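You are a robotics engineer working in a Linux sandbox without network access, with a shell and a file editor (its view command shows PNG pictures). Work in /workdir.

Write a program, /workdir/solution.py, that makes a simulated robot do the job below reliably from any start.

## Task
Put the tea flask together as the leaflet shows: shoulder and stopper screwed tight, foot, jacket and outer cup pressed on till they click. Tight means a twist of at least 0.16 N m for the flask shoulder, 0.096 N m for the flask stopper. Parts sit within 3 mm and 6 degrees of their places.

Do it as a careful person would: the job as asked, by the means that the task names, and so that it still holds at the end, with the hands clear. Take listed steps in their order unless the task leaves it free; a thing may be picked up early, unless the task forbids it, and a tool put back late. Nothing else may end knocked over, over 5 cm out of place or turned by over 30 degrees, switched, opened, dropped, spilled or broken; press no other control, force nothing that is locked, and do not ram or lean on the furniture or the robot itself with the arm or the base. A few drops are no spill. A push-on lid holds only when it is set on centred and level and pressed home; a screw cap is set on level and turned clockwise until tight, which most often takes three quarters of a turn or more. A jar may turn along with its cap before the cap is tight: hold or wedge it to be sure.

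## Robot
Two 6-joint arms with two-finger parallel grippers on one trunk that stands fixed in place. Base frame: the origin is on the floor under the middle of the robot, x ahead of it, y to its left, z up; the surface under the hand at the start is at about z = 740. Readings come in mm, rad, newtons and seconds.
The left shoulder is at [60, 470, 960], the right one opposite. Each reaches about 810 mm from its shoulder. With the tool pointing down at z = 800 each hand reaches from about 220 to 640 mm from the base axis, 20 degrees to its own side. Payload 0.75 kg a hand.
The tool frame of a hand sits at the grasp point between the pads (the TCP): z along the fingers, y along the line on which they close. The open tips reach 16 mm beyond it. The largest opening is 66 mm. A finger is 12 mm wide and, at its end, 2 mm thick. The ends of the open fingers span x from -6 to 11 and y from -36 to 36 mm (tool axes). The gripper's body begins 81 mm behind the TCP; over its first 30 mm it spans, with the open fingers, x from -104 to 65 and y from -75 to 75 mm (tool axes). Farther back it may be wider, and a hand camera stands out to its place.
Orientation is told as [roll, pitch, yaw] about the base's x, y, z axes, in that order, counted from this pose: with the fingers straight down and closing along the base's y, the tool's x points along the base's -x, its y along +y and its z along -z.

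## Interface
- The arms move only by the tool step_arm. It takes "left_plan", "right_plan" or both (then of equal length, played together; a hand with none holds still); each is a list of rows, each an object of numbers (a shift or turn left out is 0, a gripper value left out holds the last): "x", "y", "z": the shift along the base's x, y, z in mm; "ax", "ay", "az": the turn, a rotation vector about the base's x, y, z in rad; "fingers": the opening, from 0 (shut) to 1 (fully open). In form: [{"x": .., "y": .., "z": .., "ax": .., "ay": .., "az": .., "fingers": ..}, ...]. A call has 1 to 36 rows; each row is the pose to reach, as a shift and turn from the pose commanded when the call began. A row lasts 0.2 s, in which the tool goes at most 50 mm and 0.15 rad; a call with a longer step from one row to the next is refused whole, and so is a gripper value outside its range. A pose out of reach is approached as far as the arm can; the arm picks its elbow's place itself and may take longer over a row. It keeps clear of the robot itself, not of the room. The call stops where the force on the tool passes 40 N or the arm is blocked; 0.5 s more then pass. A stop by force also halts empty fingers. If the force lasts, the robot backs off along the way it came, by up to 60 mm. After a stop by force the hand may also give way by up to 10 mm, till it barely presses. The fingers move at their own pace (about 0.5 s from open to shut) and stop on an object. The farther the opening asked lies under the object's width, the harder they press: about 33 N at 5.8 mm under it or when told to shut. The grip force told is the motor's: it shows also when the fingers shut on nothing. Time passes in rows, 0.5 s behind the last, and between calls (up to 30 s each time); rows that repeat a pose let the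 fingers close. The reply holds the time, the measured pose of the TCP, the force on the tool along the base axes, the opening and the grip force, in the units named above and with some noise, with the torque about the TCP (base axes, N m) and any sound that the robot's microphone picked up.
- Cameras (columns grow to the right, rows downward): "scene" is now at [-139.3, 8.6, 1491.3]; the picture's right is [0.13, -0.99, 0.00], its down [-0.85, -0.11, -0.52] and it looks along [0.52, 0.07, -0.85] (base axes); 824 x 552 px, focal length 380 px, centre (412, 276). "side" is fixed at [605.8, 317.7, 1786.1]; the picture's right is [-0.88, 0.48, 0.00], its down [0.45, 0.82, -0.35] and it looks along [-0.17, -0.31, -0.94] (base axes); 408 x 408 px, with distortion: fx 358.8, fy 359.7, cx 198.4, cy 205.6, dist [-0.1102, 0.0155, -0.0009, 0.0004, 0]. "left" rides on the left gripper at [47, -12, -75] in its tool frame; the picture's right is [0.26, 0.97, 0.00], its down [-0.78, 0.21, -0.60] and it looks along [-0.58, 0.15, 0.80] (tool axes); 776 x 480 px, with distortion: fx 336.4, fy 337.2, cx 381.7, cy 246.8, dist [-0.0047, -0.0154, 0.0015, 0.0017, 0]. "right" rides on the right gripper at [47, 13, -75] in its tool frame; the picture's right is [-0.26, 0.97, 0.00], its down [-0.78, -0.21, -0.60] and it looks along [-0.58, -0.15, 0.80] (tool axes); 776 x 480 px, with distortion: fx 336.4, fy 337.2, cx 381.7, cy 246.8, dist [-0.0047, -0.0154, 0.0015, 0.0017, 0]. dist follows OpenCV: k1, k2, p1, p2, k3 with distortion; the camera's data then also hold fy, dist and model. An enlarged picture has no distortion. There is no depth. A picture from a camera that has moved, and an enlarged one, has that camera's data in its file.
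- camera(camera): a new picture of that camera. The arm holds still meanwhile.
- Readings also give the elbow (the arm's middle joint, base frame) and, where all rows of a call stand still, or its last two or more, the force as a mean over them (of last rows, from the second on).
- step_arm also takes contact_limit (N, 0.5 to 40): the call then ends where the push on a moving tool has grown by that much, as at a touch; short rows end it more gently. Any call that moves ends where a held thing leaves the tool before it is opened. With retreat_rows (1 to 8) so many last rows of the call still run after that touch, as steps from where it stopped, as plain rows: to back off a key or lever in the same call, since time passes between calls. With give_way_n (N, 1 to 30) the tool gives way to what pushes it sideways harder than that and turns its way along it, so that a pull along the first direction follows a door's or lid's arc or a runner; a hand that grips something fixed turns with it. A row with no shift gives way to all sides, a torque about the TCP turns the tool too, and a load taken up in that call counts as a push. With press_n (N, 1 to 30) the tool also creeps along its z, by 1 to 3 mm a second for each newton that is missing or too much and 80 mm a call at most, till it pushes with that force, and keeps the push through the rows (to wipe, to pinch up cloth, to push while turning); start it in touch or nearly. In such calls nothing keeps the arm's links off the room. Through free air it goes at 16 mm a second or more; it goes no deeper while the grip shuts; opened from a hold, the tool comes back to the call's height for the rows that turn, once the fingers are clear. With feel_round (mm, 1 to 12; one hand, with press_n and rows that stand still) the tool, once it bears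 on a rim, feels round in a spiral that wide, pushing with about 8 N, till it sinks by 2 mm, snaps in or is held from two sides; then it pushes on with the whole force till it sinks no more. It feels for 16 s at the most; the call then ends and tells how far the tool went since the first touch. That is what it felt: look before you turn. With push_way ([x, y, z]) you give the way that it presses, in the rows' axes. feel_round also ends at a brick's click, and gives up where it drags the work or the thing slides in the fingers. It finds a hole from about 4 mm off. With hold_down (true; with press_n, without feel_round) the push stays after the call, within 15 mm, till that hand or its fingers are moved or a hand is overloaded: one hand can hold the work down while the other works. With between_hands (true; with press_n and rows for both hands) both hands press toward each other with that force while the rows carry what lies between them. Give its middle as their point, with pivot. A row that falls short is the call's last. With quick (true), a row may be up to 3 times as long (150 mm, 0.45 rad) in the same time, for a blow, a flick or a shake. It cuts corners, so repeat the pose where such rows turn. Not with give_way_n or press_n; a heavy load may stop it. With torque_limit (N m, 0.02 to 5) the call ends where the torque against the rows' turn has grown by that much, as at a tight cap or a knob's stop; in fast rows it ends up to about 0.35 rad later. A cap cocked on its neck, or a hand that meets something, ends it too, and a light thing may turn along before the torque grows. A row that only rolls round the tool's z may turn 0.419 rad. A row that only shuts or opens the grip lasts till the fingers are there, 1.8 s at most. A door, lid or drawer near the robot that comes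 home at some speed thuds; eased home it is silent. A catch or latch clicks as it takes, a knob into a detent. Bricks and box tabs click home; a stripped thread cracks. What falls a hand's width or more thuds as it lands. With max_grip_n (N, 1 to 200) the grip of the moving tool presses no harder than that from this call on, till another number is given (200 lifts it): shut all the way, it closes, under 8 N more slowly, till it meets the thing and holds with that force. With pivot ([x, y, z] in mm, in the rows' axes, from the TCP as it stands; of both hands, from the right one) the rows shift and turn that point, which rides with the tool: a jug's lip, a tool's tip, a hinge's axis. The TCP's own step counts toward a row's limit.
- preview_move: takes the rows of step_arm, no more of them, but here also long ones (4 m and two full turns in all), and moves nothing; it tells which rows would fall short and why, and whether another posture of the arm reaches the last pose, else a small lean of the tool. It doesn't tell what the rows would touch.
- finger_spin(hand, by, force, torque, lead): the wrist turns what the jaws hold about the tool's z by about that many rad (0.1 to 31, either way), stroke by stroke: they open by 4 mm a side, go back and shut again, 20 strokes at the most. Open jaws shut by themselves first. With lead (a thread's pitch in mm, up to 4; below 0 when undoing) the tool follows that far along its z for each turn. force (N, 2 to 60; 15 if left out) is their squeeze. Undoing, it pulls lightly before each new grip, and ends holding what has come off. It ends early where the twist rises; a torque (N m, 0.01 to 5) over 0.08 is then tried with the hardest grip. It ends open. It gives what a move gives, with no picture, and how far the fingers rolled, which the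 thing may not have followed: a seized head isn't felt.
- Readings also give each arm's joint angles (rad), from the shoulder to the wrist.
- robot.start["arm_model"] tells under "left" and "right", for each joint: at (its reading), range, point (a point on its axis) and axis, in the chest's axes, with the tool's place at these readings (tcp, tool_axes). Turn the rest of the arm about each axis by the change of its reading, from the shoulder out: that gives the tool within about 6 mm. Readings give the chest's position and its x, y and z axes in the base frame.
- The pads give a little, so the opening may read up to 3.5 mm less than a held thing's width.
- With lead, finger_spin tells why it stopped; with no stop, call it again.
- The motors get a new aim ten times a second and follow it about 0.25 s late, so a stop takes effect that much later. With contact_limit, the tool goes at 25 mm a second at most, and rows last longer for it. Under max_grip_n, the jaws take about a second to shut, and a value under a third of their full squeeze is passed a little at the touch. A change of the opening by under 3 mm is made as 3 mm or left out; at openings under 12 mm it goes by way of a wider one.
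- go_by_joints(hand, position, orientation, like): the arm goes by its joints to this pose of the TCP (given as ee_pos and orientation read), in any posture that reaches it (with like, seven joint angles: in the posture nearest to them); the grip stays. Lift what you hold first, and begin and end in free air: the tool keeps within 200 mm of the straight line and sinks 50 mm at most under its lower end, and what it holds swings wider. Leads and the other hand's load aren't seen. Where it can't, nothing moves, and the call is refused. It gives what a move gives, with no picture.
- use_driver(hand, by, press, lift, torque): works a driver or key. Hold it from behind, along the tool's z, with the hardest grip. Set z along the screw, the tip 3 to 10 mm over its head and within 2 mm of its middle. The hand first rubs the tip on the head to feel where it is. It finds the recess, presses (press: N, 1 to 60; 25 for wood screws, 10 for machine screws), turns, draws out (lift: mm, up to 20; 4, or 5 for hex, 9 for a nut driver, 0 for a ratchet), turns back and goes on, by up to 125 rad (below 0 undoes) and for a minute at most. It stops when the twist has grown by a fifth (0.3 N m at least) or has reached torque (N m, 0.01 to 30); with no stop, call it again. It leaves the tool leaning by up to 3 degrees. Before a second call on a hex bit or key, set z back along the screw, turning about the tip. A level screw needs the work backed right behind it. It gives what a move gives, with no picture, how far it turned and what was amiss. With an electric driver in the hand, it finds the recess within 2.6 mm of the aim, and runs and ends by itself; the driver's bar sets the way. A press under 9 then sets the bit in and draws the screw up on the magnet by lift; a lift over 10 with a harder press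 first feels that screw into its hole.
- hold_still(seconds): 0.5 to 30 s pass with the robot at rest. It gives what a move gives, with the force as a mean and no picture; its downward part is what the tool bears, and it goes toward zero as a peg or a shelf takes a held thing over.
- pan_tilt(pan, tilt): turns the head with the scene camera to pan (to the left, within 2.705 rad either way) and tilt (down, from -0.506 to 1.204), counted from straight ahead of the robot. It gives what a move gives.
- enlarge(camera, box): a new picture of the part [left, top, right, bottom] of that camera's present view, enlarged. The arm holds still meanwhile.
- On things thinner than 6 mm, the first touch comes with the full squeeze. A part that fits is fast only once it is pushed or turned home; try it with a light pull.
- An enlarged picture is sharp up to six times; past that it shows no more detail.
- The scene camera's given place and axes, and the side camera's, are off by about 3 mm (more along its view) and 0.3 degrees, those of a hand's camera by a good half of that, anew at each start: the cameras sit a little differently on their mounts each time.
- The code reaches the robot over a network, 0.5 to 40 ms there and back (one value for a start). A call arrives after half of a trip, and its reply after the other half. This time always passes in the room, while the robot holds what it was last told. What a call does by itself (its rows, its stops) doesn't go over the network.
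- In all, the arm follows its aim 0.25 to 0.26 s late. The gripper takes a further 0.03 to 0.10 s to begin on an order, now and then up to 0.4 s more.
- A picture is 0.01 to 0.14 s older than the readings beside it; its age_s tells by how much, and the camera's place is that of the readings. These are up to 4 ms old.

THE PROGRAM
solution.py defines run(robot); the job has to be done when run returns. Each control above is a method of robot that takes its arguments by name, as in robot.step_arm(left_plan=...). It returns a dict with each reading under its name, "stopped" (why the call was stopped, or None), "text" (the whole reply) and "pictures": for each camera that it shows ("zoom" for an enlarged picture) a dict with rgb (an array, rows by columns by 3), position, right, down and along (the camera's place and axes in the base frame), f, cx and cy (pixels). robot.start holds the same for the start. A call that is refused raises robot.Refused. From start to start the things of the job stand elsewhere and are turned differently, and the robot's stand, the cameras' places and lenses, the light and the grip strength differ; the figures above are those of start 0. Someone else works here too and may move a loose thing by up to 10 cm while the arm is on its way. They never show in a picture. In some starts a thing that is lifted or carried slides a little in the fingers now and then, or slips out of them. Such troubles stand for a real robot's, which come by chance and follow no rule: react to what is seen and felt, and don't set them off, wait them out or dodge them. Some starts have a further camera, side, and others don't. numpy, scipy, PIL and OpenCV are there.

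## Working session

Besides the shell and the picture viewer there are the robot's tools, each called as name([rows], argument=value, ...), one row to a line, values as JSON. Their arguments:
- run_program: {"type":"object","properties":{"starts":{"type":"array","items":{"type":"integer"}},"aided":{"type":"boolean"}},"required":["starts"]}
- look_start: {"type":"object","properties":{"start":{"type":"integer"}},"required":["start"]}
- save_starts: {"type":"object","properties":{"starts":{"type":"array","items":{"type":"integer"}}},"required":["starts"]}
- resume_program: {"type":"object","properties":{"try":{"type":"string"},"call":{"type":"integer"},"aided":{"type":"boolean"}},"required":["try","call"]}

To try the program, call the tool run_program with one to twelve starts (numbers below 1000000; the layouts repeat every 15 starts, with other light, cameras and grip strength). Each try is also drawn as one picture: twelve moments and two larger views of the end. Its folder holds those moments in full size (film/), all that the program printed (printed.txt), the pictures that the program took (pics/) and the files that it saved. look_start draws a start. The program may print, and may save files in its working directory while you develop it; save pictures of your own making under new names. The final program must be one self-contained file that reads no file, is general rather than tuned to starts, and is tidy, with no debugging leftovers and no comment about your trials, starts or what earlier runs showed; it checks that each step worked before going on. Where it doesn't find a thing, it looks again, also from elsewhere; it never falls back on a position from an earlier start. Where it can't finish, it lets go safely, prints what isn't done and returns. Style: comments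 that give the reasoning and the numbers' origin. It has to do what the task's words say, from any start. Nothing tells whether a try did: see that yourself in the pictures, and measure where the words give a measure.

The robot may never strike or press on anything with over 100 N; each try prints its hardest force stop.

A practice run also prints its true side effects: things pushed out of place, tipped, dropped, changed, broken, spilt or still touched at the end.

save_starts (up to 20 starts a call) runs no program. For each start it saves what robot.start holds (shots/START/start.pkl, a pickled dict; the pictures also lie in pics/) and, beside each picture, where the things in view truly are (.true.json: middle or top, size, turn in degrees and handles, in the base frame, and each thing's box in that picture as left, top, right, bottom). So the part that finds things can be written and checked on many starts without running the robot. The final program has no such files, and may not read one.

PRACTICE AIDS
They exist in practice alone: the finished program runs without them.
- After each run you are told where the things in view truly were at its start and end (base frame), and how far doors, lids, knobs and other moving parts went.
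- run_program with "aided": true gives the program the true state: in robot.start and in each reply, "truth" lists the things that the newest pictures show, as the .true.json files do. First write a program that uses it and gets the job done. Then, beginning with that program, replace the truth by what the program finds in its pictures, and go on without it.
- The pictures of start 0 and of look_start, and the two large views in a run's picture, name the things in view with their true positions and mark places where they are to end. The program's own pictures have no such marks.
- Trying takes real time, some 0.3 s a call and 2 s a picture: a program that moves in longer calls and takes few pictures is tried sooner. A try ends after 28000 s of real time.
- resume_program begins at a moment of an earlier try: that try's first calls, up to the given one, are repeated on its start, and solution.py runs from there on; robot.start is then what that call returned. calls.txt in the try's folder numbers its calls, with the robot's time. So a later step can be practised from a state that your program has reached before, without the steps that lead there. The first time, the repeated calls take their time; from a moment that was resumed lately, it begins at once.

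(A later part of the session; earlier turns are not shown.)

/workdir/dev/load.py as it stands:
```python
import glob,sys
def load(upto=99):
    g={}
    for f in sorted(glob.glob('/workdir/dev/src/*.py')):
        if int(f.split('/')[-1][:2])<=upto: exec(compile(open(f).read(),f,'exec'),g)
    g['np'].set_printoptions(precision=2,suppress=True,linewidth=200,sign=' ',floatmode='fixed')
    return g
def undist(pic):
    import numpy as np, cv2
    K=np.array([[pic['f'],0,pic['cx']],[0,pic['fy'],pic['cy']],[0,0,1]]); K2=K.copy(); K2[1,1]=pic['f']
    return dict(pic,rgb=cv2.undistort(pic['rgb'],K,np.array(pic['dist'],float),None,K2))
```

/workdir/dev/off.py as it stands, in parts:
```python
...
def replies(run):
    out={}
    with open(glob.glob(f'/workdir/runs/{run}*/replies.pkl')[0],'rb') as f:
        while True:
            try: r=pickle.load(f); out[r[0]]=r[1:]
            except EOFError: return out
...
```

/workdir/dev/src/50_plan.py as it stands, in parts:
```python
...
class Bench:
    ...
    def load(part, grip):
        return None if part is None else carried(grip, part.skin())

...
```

run_program(starts=[14,1,2,3], aided=true)

```text
start 14: the program ran to its end; ended at 1146 s after 747 calls; force stops 0; side effects: none; picture: runs/026_start14/film.png
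truly, at the start (base frame, mm): flask boot middle [360.0, 167.0, 746.0], turned -61.0 degrees; liner cushion middle [475.0, 289.0, 752.0], turned 12.0 degrees; steel liner middle [362.0, 474.0, 764.0], turned 20.0 degrees; carry loop middle [391.0, -27.0, 748.0], turned 25.0 degrees; neck gasket middle [453.0, 175.0, 745.0], turned 7.0 degrees; tea strainer middle [536.0, -45.0, 767.0], turned -171.0 degrees; inner cup middle [371.0, -158.0, 764.0], turned -104.0 degrees; flask foot middle [527.0, 66.0, 755.0], turned -133.0 degrees; flask jacket middle [715.0, 205.0, 772.0], turned 78.0 degrees; flask shoulder middle [594.0, 229.0, 767.0], turned 104.0 degrees; flask stopper middle [526.0, -267.0, 753.0], turned -20.0 degrees; outer cup middle [337.0, 273.0, 766.0], turned 72.0 degrees; liner block middle [610.0, 340.0, 752.0], turned -90.0 degrees; flask leaflet middle [740.0, -167.0, 873.0], turned -98.0 degrees
truly, at the end (base frame, mm): flask boot middle [341.0, 127.0, 746.0], turned -39.0 degrees; liner cushion middle [341.0, 126.0, 772.0], turned 96.0 degrees; steel liner middle [340.0, 126.0, 855.0], turned 41.0 degrees; carry loop middle [332.0, 115.0, 890.0], turned -127.0 degrees; neck gasket middle [340.0, 127.0, 925.0], turned 63.0 degrees; tea strainer middle [340.0, 126.0, 922.0], turned -60.0 degrees; inner cup middle [371.0, -158.0, 764.0], turned -104.0 degrees; flask foot middle [341.0, 127.0, 759.0], turned -37.0 degrees; flask jacket middle [341.0, 127.0, 839.0], turned 110.0 degrees; flask shoulder middle [476.0, 290.0, 767.0], turned 102.0 degrees; flask stopper middle [526.0, -267.0, 753.0], turned -20.0 degrees; outer cup middle [337.0, 273.0, 766.0], turned 72.0 degrees
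09] host [-0.11  0.13] loose [ 0.82  0.28 -0.75] [-0.67  1.16 -0.01] cam [ 0.55  0.79 -0.03] [-0.07  0.11 -0.01] [0.83 0.90 0.82 0.88] [ 59 470  21 545] H [ 0.94 16.00  0.00  0.00] 0.39
669 landed strainer -1.35 TRUE [340.0, 126.0, 922.0] size [33.0, 33.0, 54.0] tilt 0 yaw -60.0 z [895.0, 949.0]
673 inspect strainer flask [-0.11 -0.05] host [-0.14  0.08] loose [-1.28 -0.01  0.43] [ 1.38  1.29 -0.01] cam [-0.05  0.11  0.09] [-0.03  0.02  0.01] [0.83 0.91 0.88 0.87] [ 87 498  69 622] H [ 0.93 19.00  0.93 24.00] 0.26
673 seated? strainer 2.33 -0.91 1.60 False TRUE [340.0, 126.0, 922.0] size [33.0, 33.0, 54.0] tilt 0 yaw -60.0 z [895.0, 949.0]
673 ==== checkpoint shoulder sim 1082.4 real 1192 cpu 196
shoulder: the hands have no room to work on the shoulder
674 TROUBLE shoulder the hands have no room to work on the shoulder
690 flask [-0.10 -0.19] [ 0.09 -0.16] [0.89 0.73]
690 ==== checkpoint shoulder sim 1111.5 real 1210 cpu 199
shoulder: the hands have no room to work on the shoulder
691 TROUBLE shoulder the hands have no room to work on the shoulder
699 flask [-0.01 -0.00] [0.18 0.02] [0.88 0.73]
699 ==== checkpoint shoulder sim 1116.4 real 1219 cpu 202
shoulder: the hands have no room to work on the shoulder
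700 TROUBLE shoulder the hands have no room to work on the shoulder
708 flask [0.01 0.01] [0.19 0.03] [0.89 0.73]
708 ==== checkpoint shoulder sim 1121.2 real 1227 cpu 206
shoulder: the hands have no room to work on the shoulder
709 TROUBLE shoulder the hands have no room to work on the shoulder
717 flask [ 0.00 -0.00] [0.16 0.01] [0.89 0.73]
717 ==== checkpoint shoulder sim 1126.3 real 1236 cpu 209
shoulder: the hands have no room to work on the shoulder
718 TROUBLE shoulder the hands have no room to work on the shoulder
726 flask [-0.01  0.01] [0.18 0.02] [0.88 0.73]
726 ==== checkpoint shoulder sim 1131.2 real 1244 cpu 212
shoulder: the hands have no room to work on the shoulder
727 TROUBLE shoulder the hands have no room to work on the shoulder
735 flask [ 0.00 -0.01] [0.19 0.01] [0.89 0.73]
735 ==== checkpoint shoulder sim 1136.0 real 1252 cpu 216
shoulder: the hands have no room to work on the shoulder
736 TROUBLE shoulder the hands have no room to work on the shoulder
744 flask [-0.00 -0.01] [0.18 0.02] [0.88 0.72]
744 ==== checkpoint shoulder sim 1140.8 real 1260 cpu 219
shoulder: the hands have no room to work on the shoulder
745 TROUBLE shoulder the hands have no room to work on the shoulder
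Not put in: shoulder, stopper, inner cup, outer cup

start 1: the program ran to its end; ended at 1685 s after 1000 calls; force stops 0; side effects: none; picture: runs/026_start1/film.png
truly, at the start (base frame, mm): flask boot middle [431.0, 326.0, 746.0], turned -146.0 degrees; liner cushion middle [536.0, 318.0, 752.0], turned 84.0 degrees; steel liner middle [442.0, 207.0, 764.0], turned -98.0 degrees; carry loop middle [319.0, -87.0, 748.0], turned 83.0 degrees; neck gasket middle [619.0, -286.0, 745.0], turned -13.0 degrees; tea strainer middle [513.0, -22.0, 767.0], turned 165.0 degrees; inner cup middle [582.0, 92.0, 764.0], turned 84.0 degrees; flask foot middle [314.0, 475.0, 755.0], turned 27.0 degrees; flask jacket middle [747.0, 315.0, 772.0], turned 88.0 degrees; flask shoulder middle [445.0, 82.0, 767.0], turned -46.0 degrees; flask stopper middle [494.0, -180.0, 753.0], turned 24.0 degrees; outer cup middle [567.0, 532.0, 766.0], turned -168.0 degrees; liner block middle [610.0, 340.0, 752.0], turned -90.0 degrees
truly, at the end (base frame, mm): flask boot middle [327.0, 142.0, 746.0], turned -170.0 degrees; liner cushion middle [328.0, 142.0, 772.0], turned 129.0 degrees; steel liner middle [327.0, 143.0, 855.0], turned 29.0 degrees; carry loop middle [314.0, 136.0, 890.0], turned -155.0 degrees; neck gasket middle [327.0, 143.0, 925.0], turned 166.0 degrees; tea strainer middle [327.0, 143.0, 922.0], turned -95.0 degrees; inner cup middle [327.0, 142.0, 958.0], turned 162.0 degrees; flask foot middle [327.0, 142.0, 759.0], turned 76.0 degrees; flask jacket middle [327.0, 142.0, 839.0], turned 110.0 degrees; flask shoulder middle [327.0, 142.0, 933.0], turned -126.0 degrees; flask stopper middle [327.0, 142.0, 964.0], turned -24.0 degrees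; outer cup middle [327.0, 142.0, 961.0], turned -139.0 degrees
ect outer cup flask [ 0.06 -0.01] host [0.32 0.11] loose [-0.29 -0.03 -0.08] [-0.64 -0.41 -0.00] cam [-3.47 -2.40 -2.54] [ 1.80 -1.67  0.39] [0.96 0.94 0.97 0.86] [ 88 124  84 326] H [ 0.99 69.00  0.93 48.00] 0.00
956   line 261 [-2.67  1.93  0.38] 1.12 [ 5.89 -6.74  2.86]
956   line 246 [-2.67  1.93 15.38] 1.12 [ 5.89 -6.74  2.86]
961 inspect outer cup flask [-0.03 -0.03] host [-0.12  0.06] loose [-0.87 -0.50  1.18] [ 1.05 -0.32 -0.00] cam [1.16 2.65 0.43] [-0.28 -0.19  0.09] [0.97 0.94 0.91 0.84] [126  66  83 341] H [ 0.89 52.00  0.98 35.00] 0.00
961   line 246 [-0.78  0.43  0.55] 1.12 [-4.74  6.30 -3.61]
962   lower 2.55 [-0.28  1.00 -1.73] [ 1.18 -1.55  2.97]
963   lower 4.35 [-0.49  1.51 -2.44] [ 2.76 -2.07  3.03]
964   lower 6.15 [-0.42  1.34 -2.55] [ 1.97 -1.57  3.05]
965   lower 7.95 [-0.41  0.94 -1.44] [ 2.05 -1.42  2.90]
966   lower 9.75 [-0.11  0.53 -0.04] [ 1.44 -0.94  2.85]
967   lower 11.55 [-0.30  0.83  0.05] [ 1.28 -1.51  3.29]
968   lower 16.55 [-0.21  0.72  0.76] [ 1.26 -1.72  3.08]
969   lower 21.55 [-0.43  0.97 -0.35] [ 1.46 -1.27  2.96]
970   lower 26.55 [-0.34  0.57  0.47] [ 1.91 -1.41  3.02]
971   lower 31.55 [0.14 0.19 0.16] [ 1.55 -1.49  2.71]
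972   lower 36.55 [-0.17  0.91  0.85] [ 1.16 -1.20  3.15]
973   lower 41.55 [-0.37  1.02  0.85] [ 0.86 -1.31  2.87]
974   lower 46.55 [-0.26  0.62  0.28] [ 1.24 -1.44  2.76]
975   lower 51.55 [0.14 0.31 2.17] [ 1.15 -1.55  4.56]
976   lower 54.05 [ 0.71 -0.38  4.35] [ 2.02 -2.08 12.89]
979 inspect outer cup flask [-0.10  0.09] host [0.00 0.00] loose [ 0.96  0.36 -0.87] [ 0.16 -0.27 -0.00] cam [-0.54 -1.15  0.15] [-0.06  0.11 -0.04] [0.88 0.86 0.99 0.80] [ 70 173  35 395] H [0.00 0.00 0.00 0.00] 0.00
979 landed outer cup 0.97 TRUE [328.0, 142.0, 962.0] size [57.0, 57.0, 52.0] tilt 0 yaw -139.0 z [936.0, 988.0]
980   press 3.50 [-0.55  0.42 -0.06] [-2.21  3.16  5.84]
981   press 7.00 [-0.57  0.22 -0.17] [-0.96  1.65 10.63]
982   press 10.50 [-0.77  0.43 -0.27] [-1.38  1.47 12.86]
983   press 14.00 [-0.56  0.22 -0.37] [ 0.18  0.17 17.28]
984   !! step_arm ['heard: snap'] None
984   press 17.50 [-0.37  0.42 -1.37] [ 1.09 -0.16 18.91]
990 inspect outer cup flask [-0.15  0.06] host [0.00 0.00] loose [-0.59 -0.68  0.46] [-1.24  0.74  0.00] cam [ 7.80 -3.08  2.00] [ 0.12 -1.42  3.79] [0.97 0.89 0.94 0.80] [ 81 258 104 422] H [0.00 0.00 0.00 0.00] 0.00
990 seated? outer cup 0.69 0.05 0.17 True TRUE [327.0, 142.0, 961.0] size [57.0, 57.0, 52.0] tilt 0 yaw -139.0 z [935.0, 987.0]
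The flask is together.

start 2: the program ran to its end; ended at 1606 s after 977 calls; force stops 0; side effects: none; picture: runs/026_start2/film.png
truly, at the start (base frame, mm): flask boot middle [542.0, 17.0, 746.0], turned -87.0 degrees; liner cushion middle [691.0, 231.0, 752.0], turned -152.0 degrees; steel liner middle [507.0, 330.0, 764.0], turned 6.0 degrees; carry loop middle [538.0, -223.0, 748.0], turned -89.0 degrees; neck gasket middle [359.0, 5.0, 745.0], turned -47.0 degrees; tea strainer middle [542.0, -91.0, 767.0], turned -10.0 degrees; inner cup middle [264.0, 64.0, 764.0], turned -18.0 degrees; flask foot middle [475.0, 110.0, 755.0], turned 80.0 degrees; flask jacket middle [449.0, 218.0, 772.0], turned 158.0 degrees; flask shoulder middle [451.0, -136.0, 767.0], turned 6.0 degrees; flask stopper middle [607.0, 191.0, 753.0], turned -126.0 degrees; outer cup middle [503.0, 505.0, 766.0], turned 26.0 degrees; flask leaflet middle [765.0, -167.0, 873.0], turned -94.0 degrees
truly, at the end (base frame, mm): flask boot middle [356.0, 169.0, 746.0], turned -91.0 degrees; liner cushion middle [356.0, 168.0, 772.0], turned -118.0 degrees; steel liner middle [356.0, 169.0, 855.0], turned -106.0 degrees; carry loop middle [365.0, 180.0, 890.0], turned 49.0 degrees; neck gasket middle [355.0, 169.0, 925.0], turned 53.0 degrees; tea strainer middle [355.0, 169.0, 922.0], turned 113.0 degrees; inner cup middle [356.0, 168.0, 958.0], turned 97.0 degrees; flask foot middle [356.0, 169.0, 759.0], turned 151.0 degrees; flask jacket middle [356.0, 169.0, 839.0], turned 96.0 degrees; flask shoulder middle [356.0, 169.0, 933.0], turned -52.0 degrees; flask stopper middle [356.0, 169.0, 965.0], turned -161.0 degrees; outer cup middle [356.0, 169.0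, 961.0], turned 54.0 degrees
0]
935 inspect outer cup flask [ 0.20 -0.14] host [0.58 0.33] loose [-3.07 -0.18  2.77] [-0.30 -1.50  0.00] cam [ 1.53 -2.44 -5.69] [ 0.30 -0.41 -0.80] [0.96 0.91 0.93 0.86] [ 89 162  92 338] H [ 0.98 68.00  0.93 50.00] 0.00
935   line 261 [-3.80  1.75  2.78] 1.29 [ 6.52 -6.74  2.60]
935   line 246 [-3.80  1.75 17.78] 1.29 [ 6.52 -6.74  2.60]
938 inspect outer cup flask [-0.02 -0.00] host [0.02 0.05] loose [-0.34 -0.86  0.26] [0.68 0.69 0.01] cam [ 0.15  0.58 -0.46] [ 0.08 -0.26  0.04] [0.96 0.91 0.86 0.86] [136  69  83 344] H [ 0.92 52.00  0.96 36.00] 0.00
938   line 246 [-0.76  0.12  0.80] 1.03 [ 0.61 -1.16  2.76]
939   lower 2.80 [-0.49  0.46 -0.38] [ 1.07 -0.99  2.63]
940   lower 4.60 [-0.08  0.29 -0.30] [ 0.32 -0.88  2.97]
941   lower 6.40 [-0.18  0.58  0.20] [ 0.83 -1.05  3.17]
942   lower 8.20 [-0.07  0.57  0.60] [ 0.40 -0.97  3.18]
943   lower 10.00 [-0.27  0.95  0.43] [ 1.39 -1.58  2.95]
944   lower 11.80 [-0.46  0.85  0.62] [ 0.75 -1.14  2.96]
945   lower 16.80 [-0.16  0.87  1.10] [ 0.33 -1.32  2.58]
946   lower 21.80 [-0.24  0.95  1.71] [ 0.67 -0.99  2.86]
947   lower 26.80 [0.11 0.65 0.84] [ 0.47 -0.84  2.77]
948   lower 31.80 [-0.19  1.04  1.14] [ 0.78 -1.08  2.85]
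949   lower 36.80 [-0.16  1.04  1.06] [ 0.15 -1.21  2.98]
950   lower 41.80 [-0.04  0.95  1.55] [ 0.65 -0.89  2.81]
951   lower 46.80 [0.01 0.86 1.37] [ 0.31 -1.15  2.98]
952   lower 51.80 [0.01 0.79 2.66] [ 1.68 -1.58  4.88]
953   lower 54.30 [0.73 0.10 4.75] [ 2.41 -2.06 13.45]
956 inspect outer cup flask [-0.99 -0.23] host [0.00 0.00] loose [-0.42  0.13 -1.09] [ 0.12 -1.54 -0.01] cam [-1.33 -0.41 -0.22] [-0.29 -0.33  0.24] [0.96 0.86 0.93 0.84] [ 83 176  36 359] H [0.00 0.00 0.00 0.00] 0.00
956 landed outer cup 1.16 TRUE [357.0, 168.0, 962.0] size [57.0, 57.0, 52.0] tilt 0 yaw 54.0 z [936.0, 988.0]
957   press 3.50 [ 0.11  0.98 -0.09] [-1.05  1.34  7.92]
958   press 7.00 [-0.19  1.26 -0.17] [-0.96  1.53  9.28]
959   press 10.50 [-0.01  1.06 -0.28] [ 0.41 -0.88 13.96]
960   press 14.00 [-0.11  1.25 -0.47] [-0.49  0.86 15.86]
961   !! step_arm ['heard: snap'] None
961   press 17.50 [-0.61  1.66 -1.38] [ 1.04 -0.47 18.24]
967 inspect outer cup flask [-0.43  0.10] host [0.00 0.00] loose [ 0.65 -1.03  0.73] [ 0.11 -0.72 -0.01] cam [ 1.27 -1.33 -6.27] [ 0.12 -0.89 -0.93] [0.98 0.85 0.92 0.88] [ 82 243 107 386] H [0.00 0.00 0.00 0.00] 0.00
967 seated? outer cup 1.49 0.62 1.79 True TRUE [356.0, 169.0, 961.0] size [57.0, 57.0, 52.0] tilt 0 yaw 54.0 z [935.0, 987.0]
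The flask is together.

start 3: the program ran to its end; ended at 1563 s after 939 calls; force stops 0; side effects: none; picture: runs/026_start3/film.png
truly, at the start (base frame, mm): flask boot middle [654.0, 194.0, 746.0], turned -8.0 degrees; liner cushion middle [519.0, 210.0, 752.0], turned 143.0 degrees; steel liner middle [269.0, 313.0, 764.0], turned 56.0 degrees; carry loop middle [512.0, -187.0, 748.0], turned 172.0 degrees; neck gasket middle [621.0, 302.0, 745.0], turned -148.0 degrees; tea strainer middle [551.0, 16.0, 767.0], turned 65.0 degrees; inner cup middle [407.0, -106.0, 764.0], turned -96.0 degrees; flask foot middle [300.0, 509.0, 755.0], turned 32.0 degrees; flask jacket middle [352.0, 389.0, 772.0], turned 95.0 degrees; flask shoulder middle [344.0, 65.0, 767.0], turned 104.0 degrees; flask stopper middle [620.0, -29.0, 753.0], turned 54.0 degrees; outer cup middle [427.0, 263.0, 766.0], turned -92.0 degrees; liner block middle [610.0, 390.0, 752.0], turned -90.0 degrees
truly, at the end (base frame, mm): flask boot middle [383.0, 144.0, 746.0], turned -27.0 degrees; liner cushion middle [384.0, 144.0, 772.0], turned -139.0 degrees; carry loop middle [369.0, 138.0, 890.0], turned -158.0 degrees; neck gasket middle [383.0, 145.0, 925.0], turned -41.0 degrees; tea strainer middle [384.0, 144.0, 922.0], turned 150.0 degrees; inner cup middle [384.0, 144.0, 959.0], turned -111.0 degrees; flask foot middle [383.0, 144.0, 759.0], turned 64.0 degrees; flask jacket middle [383.0, 144.0, 839.0], turned 159.0 degrees; flask shoulder middle [383.0, 144.0, 933.0], turned 0.0 degrees; flask stopper middle [383.0, 144.0, 967.0], turned -70.0 degrees; outer cup middle [383.0, 144.0, 961.0], turned -77.0 degrees
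894 held outer cup [ 0.01  0.00 -0.01] [-0.01 -0.03 -0.00] 0.96 55.20 TRUE [381.0, 146.0, 1028.0] size [57.0, 57.0, 52.0] tilt 1 yaw -77.0 z [1002.0, 1054.0]
898 inspect outer cup flask [ 0.05 -0.02] host [0.39 0.14] loose [0.68 2.16 0.79] [ 0.03 -0.95 -0.00] cam [-4.30 -0.50  2.04] [-0.01  0.31 -0.17] [0.95 0.90 0.96 0.84] [ 86 174  93 312] H [ 0.93 68.00  0.98 51.00] 0.00
898   line 261 [-2.65  2.45  1.47] 1.05 [-4.94  5.16 -2.50]
898   line 246 [-2.65  2.45 16.47] 1.05 [-4.94  5.16 -2.50]
903 inspect outer cup flask [-0.05 -0.01] host [-0.28 -0.11] loose [-0.53 -0.36  0.63] [-0.03 -0.25 -0.00] cam [ 0.02  0.28 -0.71] [ 0.20 -0.30  0.04] [0.96 0.92 0.94 0.83] [127  72  89 326] H [ 0.81 50.00  0.98 36.00] 0.00
903   line 246 [ 0.09  0.01 -0.11] 0.27 [-3.36  3.72 -1.55]
904   lower 1.89 [-0.69  0.21 -1.31] [ 0.62 -0.29  2.48]
905   lower 3.69 [-0.99  0.43 -1.63] [ 0.81 -1.01  2.06]
906   lower 5.49 [-1.18  0.82 -1.73] [ 1.30 -1.38  2.44]
907   lower 7.29 [-0.89  0.53 -0.42] [ 0.67 -0.51  2.50]
908   lower 9.09 [-1.19  0.94 -1.63] [ 0.48 -0.23  2.22]
909   lower 10.89 [-1.02  0.86 -2.33] [ 0.65 -0.89  2.58]
910   lower 15.89 [-0.54  0.47 -0.83] [ 0.56 -0.69  2.27]
911   lower 20.89 [-1.22  0.67 -0.52] [ 0.86 -0.36  2.22]
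912   lower 25.89 [-0.77  0.29 -0.52] [ 1.08 -0.39  2.36]
913   lower 30.89 [-0.58  0.20 -1.12] [ 0.43 -0.15  2.03]
914   lower 35.89 [-0.58  0.19 -0.91] [ 0.66 -0.53  2.16]
915   lower 40.89 [-0.40  0.39 -1.10] [ 0.59 -0.55  2.35]
916   lower 45.89 [-0.33  0.00 -0.89] [ 0.08 -0.54  2.20]
917   lower 50.89 [ 0.45 -0.71  1.93] [ 2.52 -1.37 12.83]
920 inspect outer cup flask [ 0.93 -0.59] host [0.00 0.00] loose [ 1.37  0.08 -0.84] [ 0.32 -0.19 -0.00] cam [-0.62 -0.85 -0.53] [ 0.06 -0.07  0.00] [0.97 0.90 0.96 0.77] [ 73 192  48 383] H [0.00 0.00 0.00 0.00] 0.00
920 landed outer cup 1.09 TRUE [385.0, 143.0, 962.0] size [57.0, 57.0, 52.0] tilt 1 yaw -77.0 z [935.0, 988.0]
921   press 3.50 [ 0.16 -0.31 -0.18] [ 1.01 -0.21 13.72]
922   press 7.00 [ 0.06 -0.32 -0.19] [-0.24  1.09 13.85]
923   !! step_arm ['heard: snap'] None
923   press 10.50 [-0.14 -0.11 -1.00] [-1.44  1.79 15.21]
929 inspect outer cup flask [-0.46  0.13] host [0.00 0.00] loose [-0.96  0.10 -0.59] [-0.65  0.28 -0.00] cam [ 20.59 -13.98   3.58] [-0.59  0.68  7.10] [0.97 0.90 0.95 0.79] [ 79 278  93 397] H [0.00 0.00 0.00 0.00] 0.00
929 seated? outer cup 0.24 -0.51 0.35 True TRUE [383.0, 144.0, 961.0] size [57.0, 57.0, 52.0] tilt 0 yaw -77.0 z [935.0, 987.0]
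The flask is together.
```

```bash
cd /workdir/runs; for d in 026_start1 026_start2 026_start3; do echo "== $d"; grep -E "landed (shoulder|stopper)|  turn|seated\? (shoulder|stopper)|TROUBLE|!!" $d/printed.txt | sed -E 's/size \[[^]]*\]//; s/ +/ /g' | cut -c1-130; done; echo; grep -E "TROUBLE|ferry" 026_start14/printed.txt | head -12 | cut -c1-150
```

```text
== 026_start1
113 !! step_arm ['heard: snap'] None
312 !! step_arm ['heard: snap'] None
325 TROUBLE loop the loop is not where it was
642 landed shoulder 4.37 TRUE [329.0, 140.0, 939.0] tilt 0 yaw 58.0 z [912.0, 966.0]
725 turn -2.24 1.75 [ 2.78 -3.73 9.14] 0.15
726 turn -2.34 1.85 [ 1.81 -1.78 5.26] 0.23
727 turn -2.44 1.94 [ 1.74 -2.06 8.62] 0.35
728 turn -2.54 2.04 [ 1.31 -2.33 9.01] 0.32
729 turn -2.64 2.15 [ 1.39 -2.08 7.98] 0.29
730 turn -2.74 2.23 [ 1.46 -2.72 6.76] 0.49
739 seated? shoulder 0.28 0.03 1.14 True TRUE [327.0, 140.0, 933.0] tilt 0 yaw -123.0 z [906.0, 960.0]
807 landed stopper 6.77 TRUE [327.0, 139.0, 970.0] tilt 0 yaw 159.0 z [957.0, 983.0]
867 turn 1.48 1.80 [ 2.50 -3.65 6.81] 0.16
868 turn 1.38 1.90 [ 2.09 -2.68 7.42] 0.17
869 turn 1.28 2.00 [ 2.16 -3.19 8.53] 0.23
870 turn 1.18 2.10 [ 3.36 -5.76 10.60] 0.24
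871 turn 1.08 2.18 [ 3.83 -5.58 10.61] 0.49
880 seated? stopper 0.49 0.24 2.14 True TRUE [327.0, 142.0, 964.0] tilt 0 yaw -24.0 z [951.0, 977.0]
984 !! step_arm ['heard: snap'] None
== 026_start2
121 !! step_arm ['heard: snap'] None
341 !! step_arm ['heard: snap'] None
645 landed shoulder 4.49 TRUE [355.0, 168.0, 939.0] tilt 0 yaw 126.0 z [912.0, 966.0]
726 turn -2.09 1.81 [ 0.46 -0.85 6.78] 0.24
727 turn -2.19 1.91 [ 0.18 -0.47 5.22] 0.31
728 turn -2.29 2.01 [0.10 0.43 3.89] 0.34
729 turn -2.39 2.10 [ 0.32 -0.34 7.09] 0.37
730 turn -2.49 2.20 [ 0.40 -1.36 5.64] 0.33
731 turn -2.59 2.29 [ 1.43 -2.00 7.44] 0.64
739 seated? shoulder 0.74 0.17 1.21 True TRUE [355.0, 168.0, 933.0] tilt 0 yaw -54.0 z [906.0, 960.0]
801 landed stopper 6.72 TRUE [356.0, 168.0, 970.0] tilt 1 yaw -66.0 z [957.0, 983.0]
856 turn 2.80 0.66 [ 1.41 -6.43 12.06] 0.20
857 turn 2.70 0.75 [ 0.56 -4.84 10.49] 0.22
858 turn 2.60 0.85 [ 0.35 -5.63 11.64] 0.38
866 seated? stopper 0.66 1.38 4.11 True TRUE [356.0, 169.0, 965.0] tilt 0 yaw -161.0 z [952.0, 978.0]
961 !! step_arm ['heard: snap'] None
== 026_start3
113 !! step_arm ['heard: snap'] None
313 !! step_arm ['heard: snap'] None
585 landed shoulder 5.73 TRUE [381.0, 138.0, 939.0] tilt 0 yaw 179.0 z [912.0, 966.0]
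660 turn -0.14 2.05 [ 1.43 -0.44 6.29] 0.18
661 turn -0.24 2.15 [ 1.66 -0.83 6.83] 0.26
662 turn -0.34 2.24 [-1.90 2.62 2.44] 0.35
663 turn -0.44 2.34 [ 1.40 -0.48 5.61] 0.32
664 turn -0.54 2.44 [ 0.31 -0.18 4.69] 0.33
665 turn -0.64 2.53 [ 1.19 -1.19 6.16] 0.53
674 seated? shoulder 0.36 -0.31 0.93 True TRUE [381.0, 141.0, 933.0] tilt 0 yaw -1.0 z [906.0, 960.0]
747 landed stopper 7.07 TRUE [383.0, 143.0, 970.0] tilt 1 yaw -140.0 z [957.0, 983.0]
789 turn 6.10 -2.10 [ 2.82 -0.94 6.77] 0.15
790 turn 6.00 -2.00 [ 3.53 -0.95 8.64] 0.29
799 seated? stopper 0.58 2.86 3.47 True TRUE [383.0, 145.0, 967.0] tilt 0 yaw -70.0 z [954.0, 980.0]
923 !! step_arm ['heard: snap'] None

19 ferry boot left lean 0.00 [357.67 162.69 746.50] -> [340.00 110.00 740.00]
47 ferry foot left lean 12.00 [523.05  62.48 755.00] -> [492.00 416.00 740.00]
232 ferry shoulder left lean 0.00 [589.29 224.41 767.00] -> [470.00 284.00 740.00]
272 ferry jacket left lean 40.99 [708.65 199.08 771.51] -> [457.39 537.97 769.98]
419 ferry loop right lean 0.00 [403.18 -90.56 748.00] -> [338.00 -46.00 740.00]
586 ferry strainer right lean 12.00 [530.61 -48.53 767.00] -> [448.00  -2.00 740.00]
674 TROUBLE shoulder the hands have no room to work on the shoulder
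691 TROUBLE shoulder the hands have no room to work on the shoulder
700 TROUBLE shoulder the hands have no room to work on the shoulder
709 TROUBLE shoulder the hands have no room to work on the shoulder
718 TROUBLE shoulder the hands have no room to work on the shoulder
727 TROUBLE shoulder the hands have no room to work on the shoulder
```

```bash
cd /workdir/dev && cat > scr.py <<'E'
import pickle,sys,numpy as np
def reps(run):
    f=open(f'/workdir/runs/{run}/replies.pkl','rb')
    while True:
        try: yield pickle.load(f)
        except EOFError: return
if __name__=='__main__':
    run,a,b,st=sys.argv[1],int(sys.argv[2]),int(sys.argv[3]),int(sys.argv[4])
    for n,name,kw,r in reps(run):
        if a<=n<=b and 'left_plan' in kw and (n%st==0 or n>b-5 or 'max_grip_n' in kw):
            t=[t for t in r.get('truth',[]) if 'stopper' in t['name']]
            print(n,np.round(r['left_ee_pos'],1),'q6',r['left_joint angles'][-1],'op',r['left_opening'],'F',r.get('left_mean force',r['left_ft_force']),'M',r['left_moment'],t and (t[0]['centre'],t[0]['tilt'],t[0]['yaw']))
E
python3 scr.py 026_start3 743 791 3; echo; python3 scr.py 026_start2 797 859 5; grep -E "held stopper|gripped stopper" ../runs/026_start{1,2,3}/printed.txt | cut -c1-140
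```

```text
744 [380.9 142.1 983.8] q6 1.452 op 37.0 F [2.02, -1.12, 11.41] M [0.32, 0.34, -0.01] ([382.0, 142.0, 970.0], 1, -140.0)
765 [381.7 142.4 983.5] q6 1.21 op 37.0 F [0.87, 0.64, 5.94] M [0.01, -0.03, 0.04] ([383.0, 142.0, 970.0], 0, -154.0)
768 [382.3 143.  983.2] q6 0.464 op 37.0 F [3.22, -0.84, 9.84] M [-0.05, 0.09, 0.03] ([384.0, 141.0, 969.0], 1, 163.0)
771 [382.9 143.5 982.5] q6 -0.288 op 37.0 F [3.87, -1.28, 10.88] M [0.01, 0.25, 0.08] ([384.0, 141.0, 969.0], 1, 120.0)
774 [383.6 144.1 982.2] q6 -1.038 op 37.0 F [4.92, -2.38, 13.01] M [0.11, 0.19, 0.07] ([383.0, 141.0, 969.0], 1, 77.0)
777 [384.  143.8 981.9] q6 -1.785 op 37.0 F [1.07, 1.09, 0.8] M [-0.34, -0.4, 0.07] ([383.0, 142.0, 968.0], 1, 34.0)
780 [383.3 142.7 981.4] q6 -2.538 op 37.0 F [3.22, -1.76, 5.56] M [-0.29, 0.11, 0.04] ([382.0, 142.0, 968.0], 1, -9.0)
782 [382.5 142.7 981.5] q6 -2.787 op 51.0 F [-3.5, 3.17, -2.06] M [-0.12, -0.14, -0.03] ([382.0, 142.0, 968.0], 1, -23.0)
783 [380.9 142.7 976.7] q6 -0.314 op 51.0 F [-0.6, 1.5, 1.2] M [-0.05, 0.05, -0.03] ([383.0, 142.0, 968.0], 1, -23.0)
786 [381.3 144.  976.6] q6 2.815 op 37.2 F [-2.92, 4.16, 0.15] M [-0.13, -0.16, -0.01] ([382.0, 142.0, 968.0], 1, -23.0)
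787 [381.5 144.1 976.5] q6 2.573 op 37.2 F [0.19, 0.55, 1.87] M [0.14, -0.04, 0.06] ([382.0, 142.0, 967.0], 1, -37.0)
788 [382.  143.9 976.4] q6 2.328 op 37.2 F [1.86, -0.14, 3.6] M [0.11, 0.06, 0.09] ([382.0, 142.0, 967.0], 1, -51.0)
789 [382.4 143.7 976.3] q6 2.087 op 37.2 F [2.82, -0.94, 6.77] M [0.05, 0.1, 0.15] ([382.0, 142.0, 967.0], 1, -65.0)
790 [382.6 143.5 976.2] q6 1.99 op 37.2 F [3.53, -0.95, 8.64] M [0.13, 0.1, 0.29] ([382.0, 142.0, 967.0], 1, -70.0)
791 [382.3 143.9 976.4] q6 1.988 op 50.1 F [-2.92, 2.65, -1.73] M [-0.08, -0.12, 0.04] ([383.0, 142.0, 967.0], 1, -70.0)

825 [357.9 162.7 982.7] q6 0.14 op 36.6 F [1.52, -2.35, 8.81] M [-0.47, 0.52, 0.01] ([356.0, 167.0, 969.0], 1, -137.0)
830 [357.8 163.  982.2] q6 -1.108 op 36.6 F [-0.37, 0.29, 3.2] M [-0.23, 0.03, 0.07] ([356.0, 167.0, 968.0], 0, 151.0)
835 [358.7 162.  981.2] q6 -2.363 op 36.6 F [2.58, -3.68, 8.61] M [-0.59, 0.12, 0.02] ([356.0, 166.0, 968.0], 1, 79.0)
838 [358.  162.8 979.8] q6 -2.871 op 50.6 F [0.87, -0.82, 2.86] M [-0.12, -0.03, -0.02] ([356.0, 166.0, 967.0], 0, 50.0)
840 [357.7 165.5 977.1] q6 0.855 op 50.6 F [-1.5, 1.7, 0.5] M [-0.15, -0.04, 0.0] ([356.0, 167.0, 967.0], 0, 50.0)
842 [357.5 165.3 976.9] q6 2.779 op 37.2 F [-3.04, 3.01, -0.09] M [-0.11, -0.21, 0.02] ([357.0, 167.0, 967.0], 0, 50.0)
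845 [359.2 165.1 976.4] q6 2.035 op 37.2 F [1.53, -0.91, 0.8] M [-0.12, -0.17, 0.06] ([356.0, 167.0, 967.0], 0, 8.0)
850 [358.7 161.9 975.8] q6 0.787 op 37.2 F [1.5, -2.91, 3.43] M [-0.9, -0.02, 0.0] ([354.0, 167.0, 966.0], 1, -64.0)
855 [354.6 159.9 974.8] q6 -0.454 op 37.2 F [1.51, -6.02, 10.45] M [-0.24, 0.87, 0.11] ([352.0, 167.0, 966.0], 1, -135.0)
856 [354.4 159.8 974.5] q6 -0.712 op 37.2 F [1.41, -6.43, 12.06] M [0.17, 0.82, 0.2] ([353.0, 167.0, 965.0], 1, -150.0)
857 [354.4 159.9 974.4] q6 -0.801 op 37.2 F [0.56, -4.84, 10.49] M [0.0, 0.69, 0.22] ([353.0, 167.0, 965.0], 1, -155.0)
858 [354.3 160.  974.4] q6 -0.899 op 37.2 F [0.35, -5.63, 11.64] M [0.13, 0.72, 0.38] ([353.0, 167.0, 965.0], 1, -161.0)
859 [357.3 165.1 972.5] q6 -0.918 op 50.2 F [0.77, -1.96, 3.97] M [0.08, 0.16, 0.03] ([353.0, 167.0, 965.0], 1, -161.0)
../runs/026_start1/printed.txt:754 gripped stopper 36.90 38.60
../runs/026_start1/printed.txt:756 held stopper [ 0.42  0.16 -0.17] [-0.39 -0.92 -0.00] 0.92 36.90 TRUE [495.0, -179.0, 794.0] size [39.0, 3
../runs/026_start1/printed.txt:786 gripped stopper 36.70 38.60
../runs/026_start1/printed.txt:788 held stopper [ 0.09  0.95 -0.01] [ 0.49  2.75 -0.00] 0.91 36.70 TRUE [321.0, -18.0, 790.0] size [39.0, 39
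../runs/026_start1/printed.txt:791 held stopper [-0.09 -0.37  0.30] [ 0.07 -0.15  0.00] 0.90 36.70 TRUE [325.0, 140.0, 994.0] size [39.0, 39
../runs/026_start2/printed.txt:757 gripped stopper 36.80 38.60
../runs/026_start2/printed.txt:759 held stopper [-1.17  0.05  0.78] [1.12 2.78 0.00] 0.89 36.80 TRUE [606.0, 190.0, 793.0] size [39.0, 39.0,
../runs/026_start2/printed.txt:782 gripped stopper 36.80 38.60
../runs/026_start2/printed.txt:784 held stopper [ 0.36 -0.72  1.08] [-0.84  3.41  0.01] 0.91 36.80 TRUE [499.0, 304.0, 793.0] size [39.0, 39
../runs/026_start2/printed.txt:787 held stopper [-0.21 -0.35  0.45] [-1.21  1.17 -0.00] 0.89 36.80 TRUE [352.0, 168.0, 994.0] size [39.0, 39
../runs/026_start3/printed.txt:687 gripped stopper 37.50 38.60
../runs/026_start3/printed.txt:689 held stopper [ 0.54 -0.38  0.16] [-0.09  0.01  0.00] 0.88 37.50 TRUE [621.0, -31.0, 791.0] size [39.0, 39
../runs/026_start3/printed.txt:724 gripped stopper 37.00 38.60
../runs/026_start3/printed.txt:726 held stopper [-0.06 -0.46 -0.05] [-2.26  0.58  0.01] 0.93 37.00 TRUE [247.0, 28.0, 792.0] size [39.0, 39.
../runs/026_start3/printed.txt:728 held stopper [-0.10 -0.23  0.25] [-0.74  0.23 -0.01] 0.93 37.00 TRUE [380.0, 142.0, 1002.0] size [39.0, 3
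```

```bash
cd /workdir/dev && python3 - <<'E'
import cv2,glob,numpy as np
a=cv2.imread(glob.glob('/workdir/runs/026_start2/o/0866_*')[0]); b=cv2.imread(glob.glob('/workdir/runs/026_start2/o/0784_*')[0]); c=cv2.imread(glob.glob('/workdir/runs/026_start14/o/0690_*')[0])
r=lambda im,k:cv2.resize(im,None,fx=k,fy=k,interpolation=cv2.INTER_CUBIC)
top=np.hstack([r(a[130:370,250:530],2),r(a[140:380,1050:1330],2),r(b[110:350,250:530],2)])
c=np.pad(c,((0,0),(0,top.shape[1]-c.shape[1]),(0,0)))
cv2.imwrite('/workdir/pics/a.png',np.vstack([top,c]))
E
```

```text
Traceback (most recent call last):
  File "<stdin>", line 5, in <module>
ValueError: index can't contain negative values
```

View /workdir/pics/a.png

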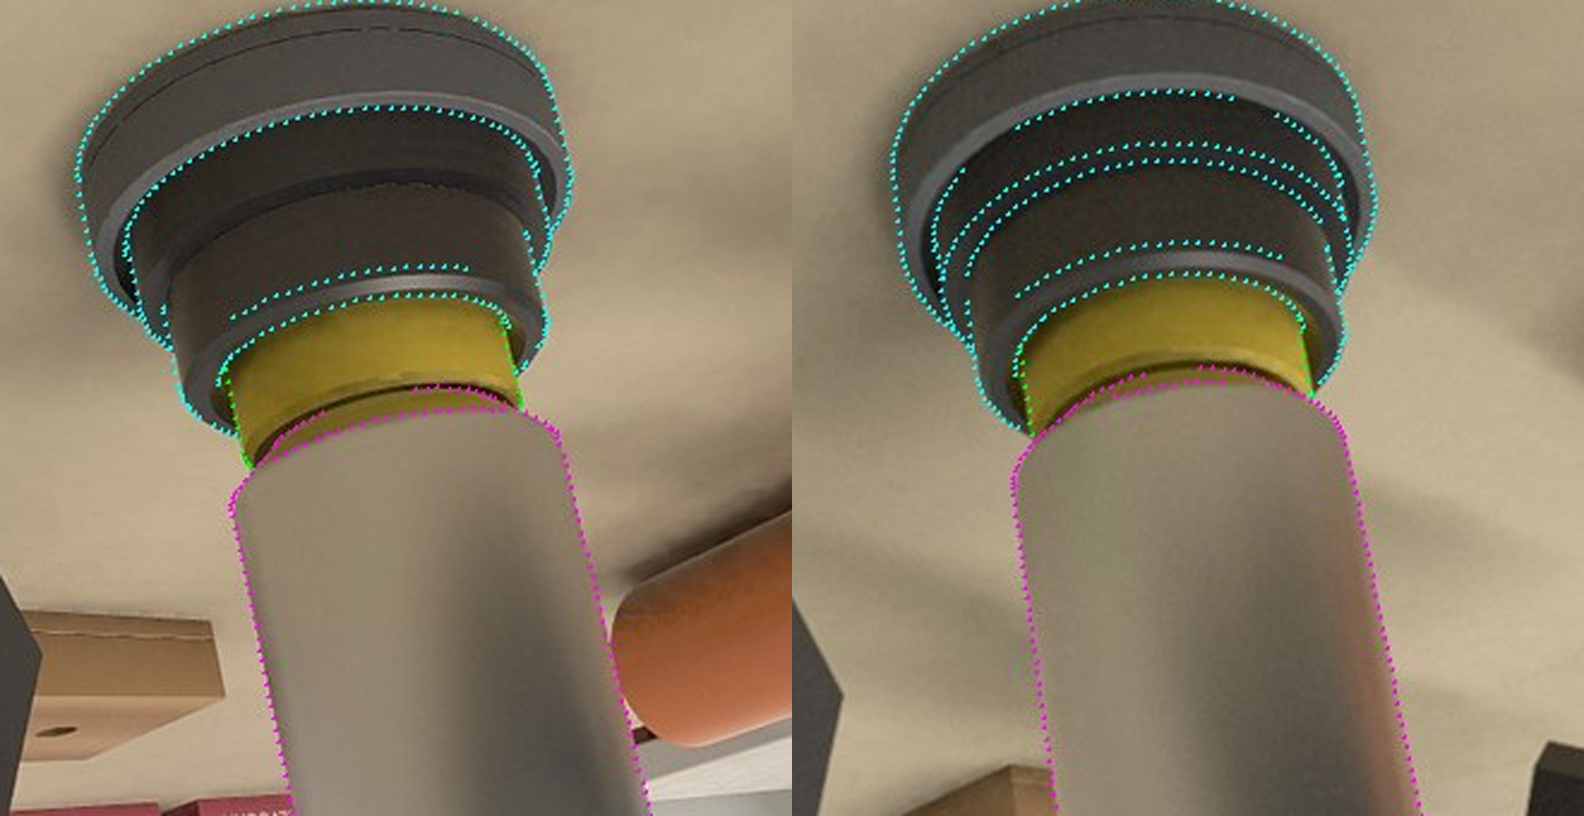

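```bash
cd /workdir/dev && python3 - <<'E'
import cv2,glob,numpy as np
a=cv2.imread(glob.glob('/workdir/runs/026_start2/o/0866_*')[0]); b=cv2.imread(glob.glob('/workdir/runs/026_start2/o/0784_*')[0]); c=cv2.imread(glob.glob('/workdir/runs/026_start14/o/0690_*')[0])
r=lambda im,k:cv2.resize(im,None,fx=k,fy=k,interpolation=cv2.INTER_CUBIC)
top=np.hstack([r(a[130:370,250:530],1.6),r(a[140:380,1050:1330],1.6),r(b[110:350,250:530],1.6)])
c=cv2.resize(c,None,fx=top.shape[1]/c.shape[1],fy=top.shape[1]/c.shape[1],interpolation=cv2.INTER_AREA)[:,:top.shape[1]]
cv2.imwrite('/workdir/pics/a.png',np.vstack([top,c]))
E
cat off.py | head -50
```

```text
"""Offline: the program's globals with a job restored from a checkpoint."""
import glob, pickle, subprocess
from load import load
G=load(); G.update(EXP=None,RESUME=None,STOP_AFTER=None,SITE=(390,120)); exec(open('/workdir/dev/hooks.py').read(),G); G['OFFLINE']=True; globals().update(G); import dbg
class Fake:
    Refused=Exception
    def __init__(s,n=0): s.start=pickle.load(open(f'/workdir/shots/{n}/start.pkl','rb'))
def job_at(run,tag):
    G['RESUME']=glob.glob(f'/workdir/runs/{run}*/ck_{tag}.pkl')[0]
    return Job(Fake())
def traces(run):
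    out=[]
    with open(glob.glob(f'/workdir/runs/{run}*/trace.pkl')[0],'rb') as f:
        while True:
            try: out.append(pickle.load(f))
            except EOFError: return out
def replies(run):
    out={}
    with open(glob.glob(f'/workdir/runs/{run}*/replies.pkl')[0],'rb') as f:
        while True:
            try: r=pickle.load(f); out[r[0]]=r[1:]
            except EOFError: return out
def unpack(reply):
    return dict(reply,pictures={k:dict(p,rgb=cv2.imdecode(p['rgb'],1)) for k,p in reply['pictures'].items()})
class End(BaseException): pass
class Replay:
    """Gives back the recorded replies; stops where the program asks for something else."""
    class Refused(Exception): pass
    def __init__(s,run,stop=1e9):
        s.rec=replies(run); s.stop=stop; d=glob.glob(f'/workdir/runs/{run}*')[0]
        s.start=pickle.load(open(d+'/start.pkl' if os.path.exists(d+'/start.pkl') else '/workdir/shots/0/start.pkl','rb'))
    def __getattr__(s,name):
        def call(**kw):
            n=G['CALLS'][0]
            if n>s.stop or n not in s.rec or s.rec[n][0]!=name: raise End(f'{n} {name} vs {s.rec.get(n,[None])[0]}')
            return unpack(s.rec[n][2])
        return call
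def replay(run,ck=None,stop=1e9):
    """ck: (run, tag) of the checkpoint to begin at"""
    G['RESUME']=ck and glob.glob(f'/workdir/runs/{ck[0]}*/ck_{ck[1]}.pkl')[0]; G['CALLS'][0]=0
    os.makedirs('/workdir/runs/999_replay',exist_ok=True); os.chdir('/workdir/runs/999_replay'); subprocess.run('rm -rf o',shell=True)
    try: G['run'](Replay(run,stop))
    except End as e: print('END',e)
```

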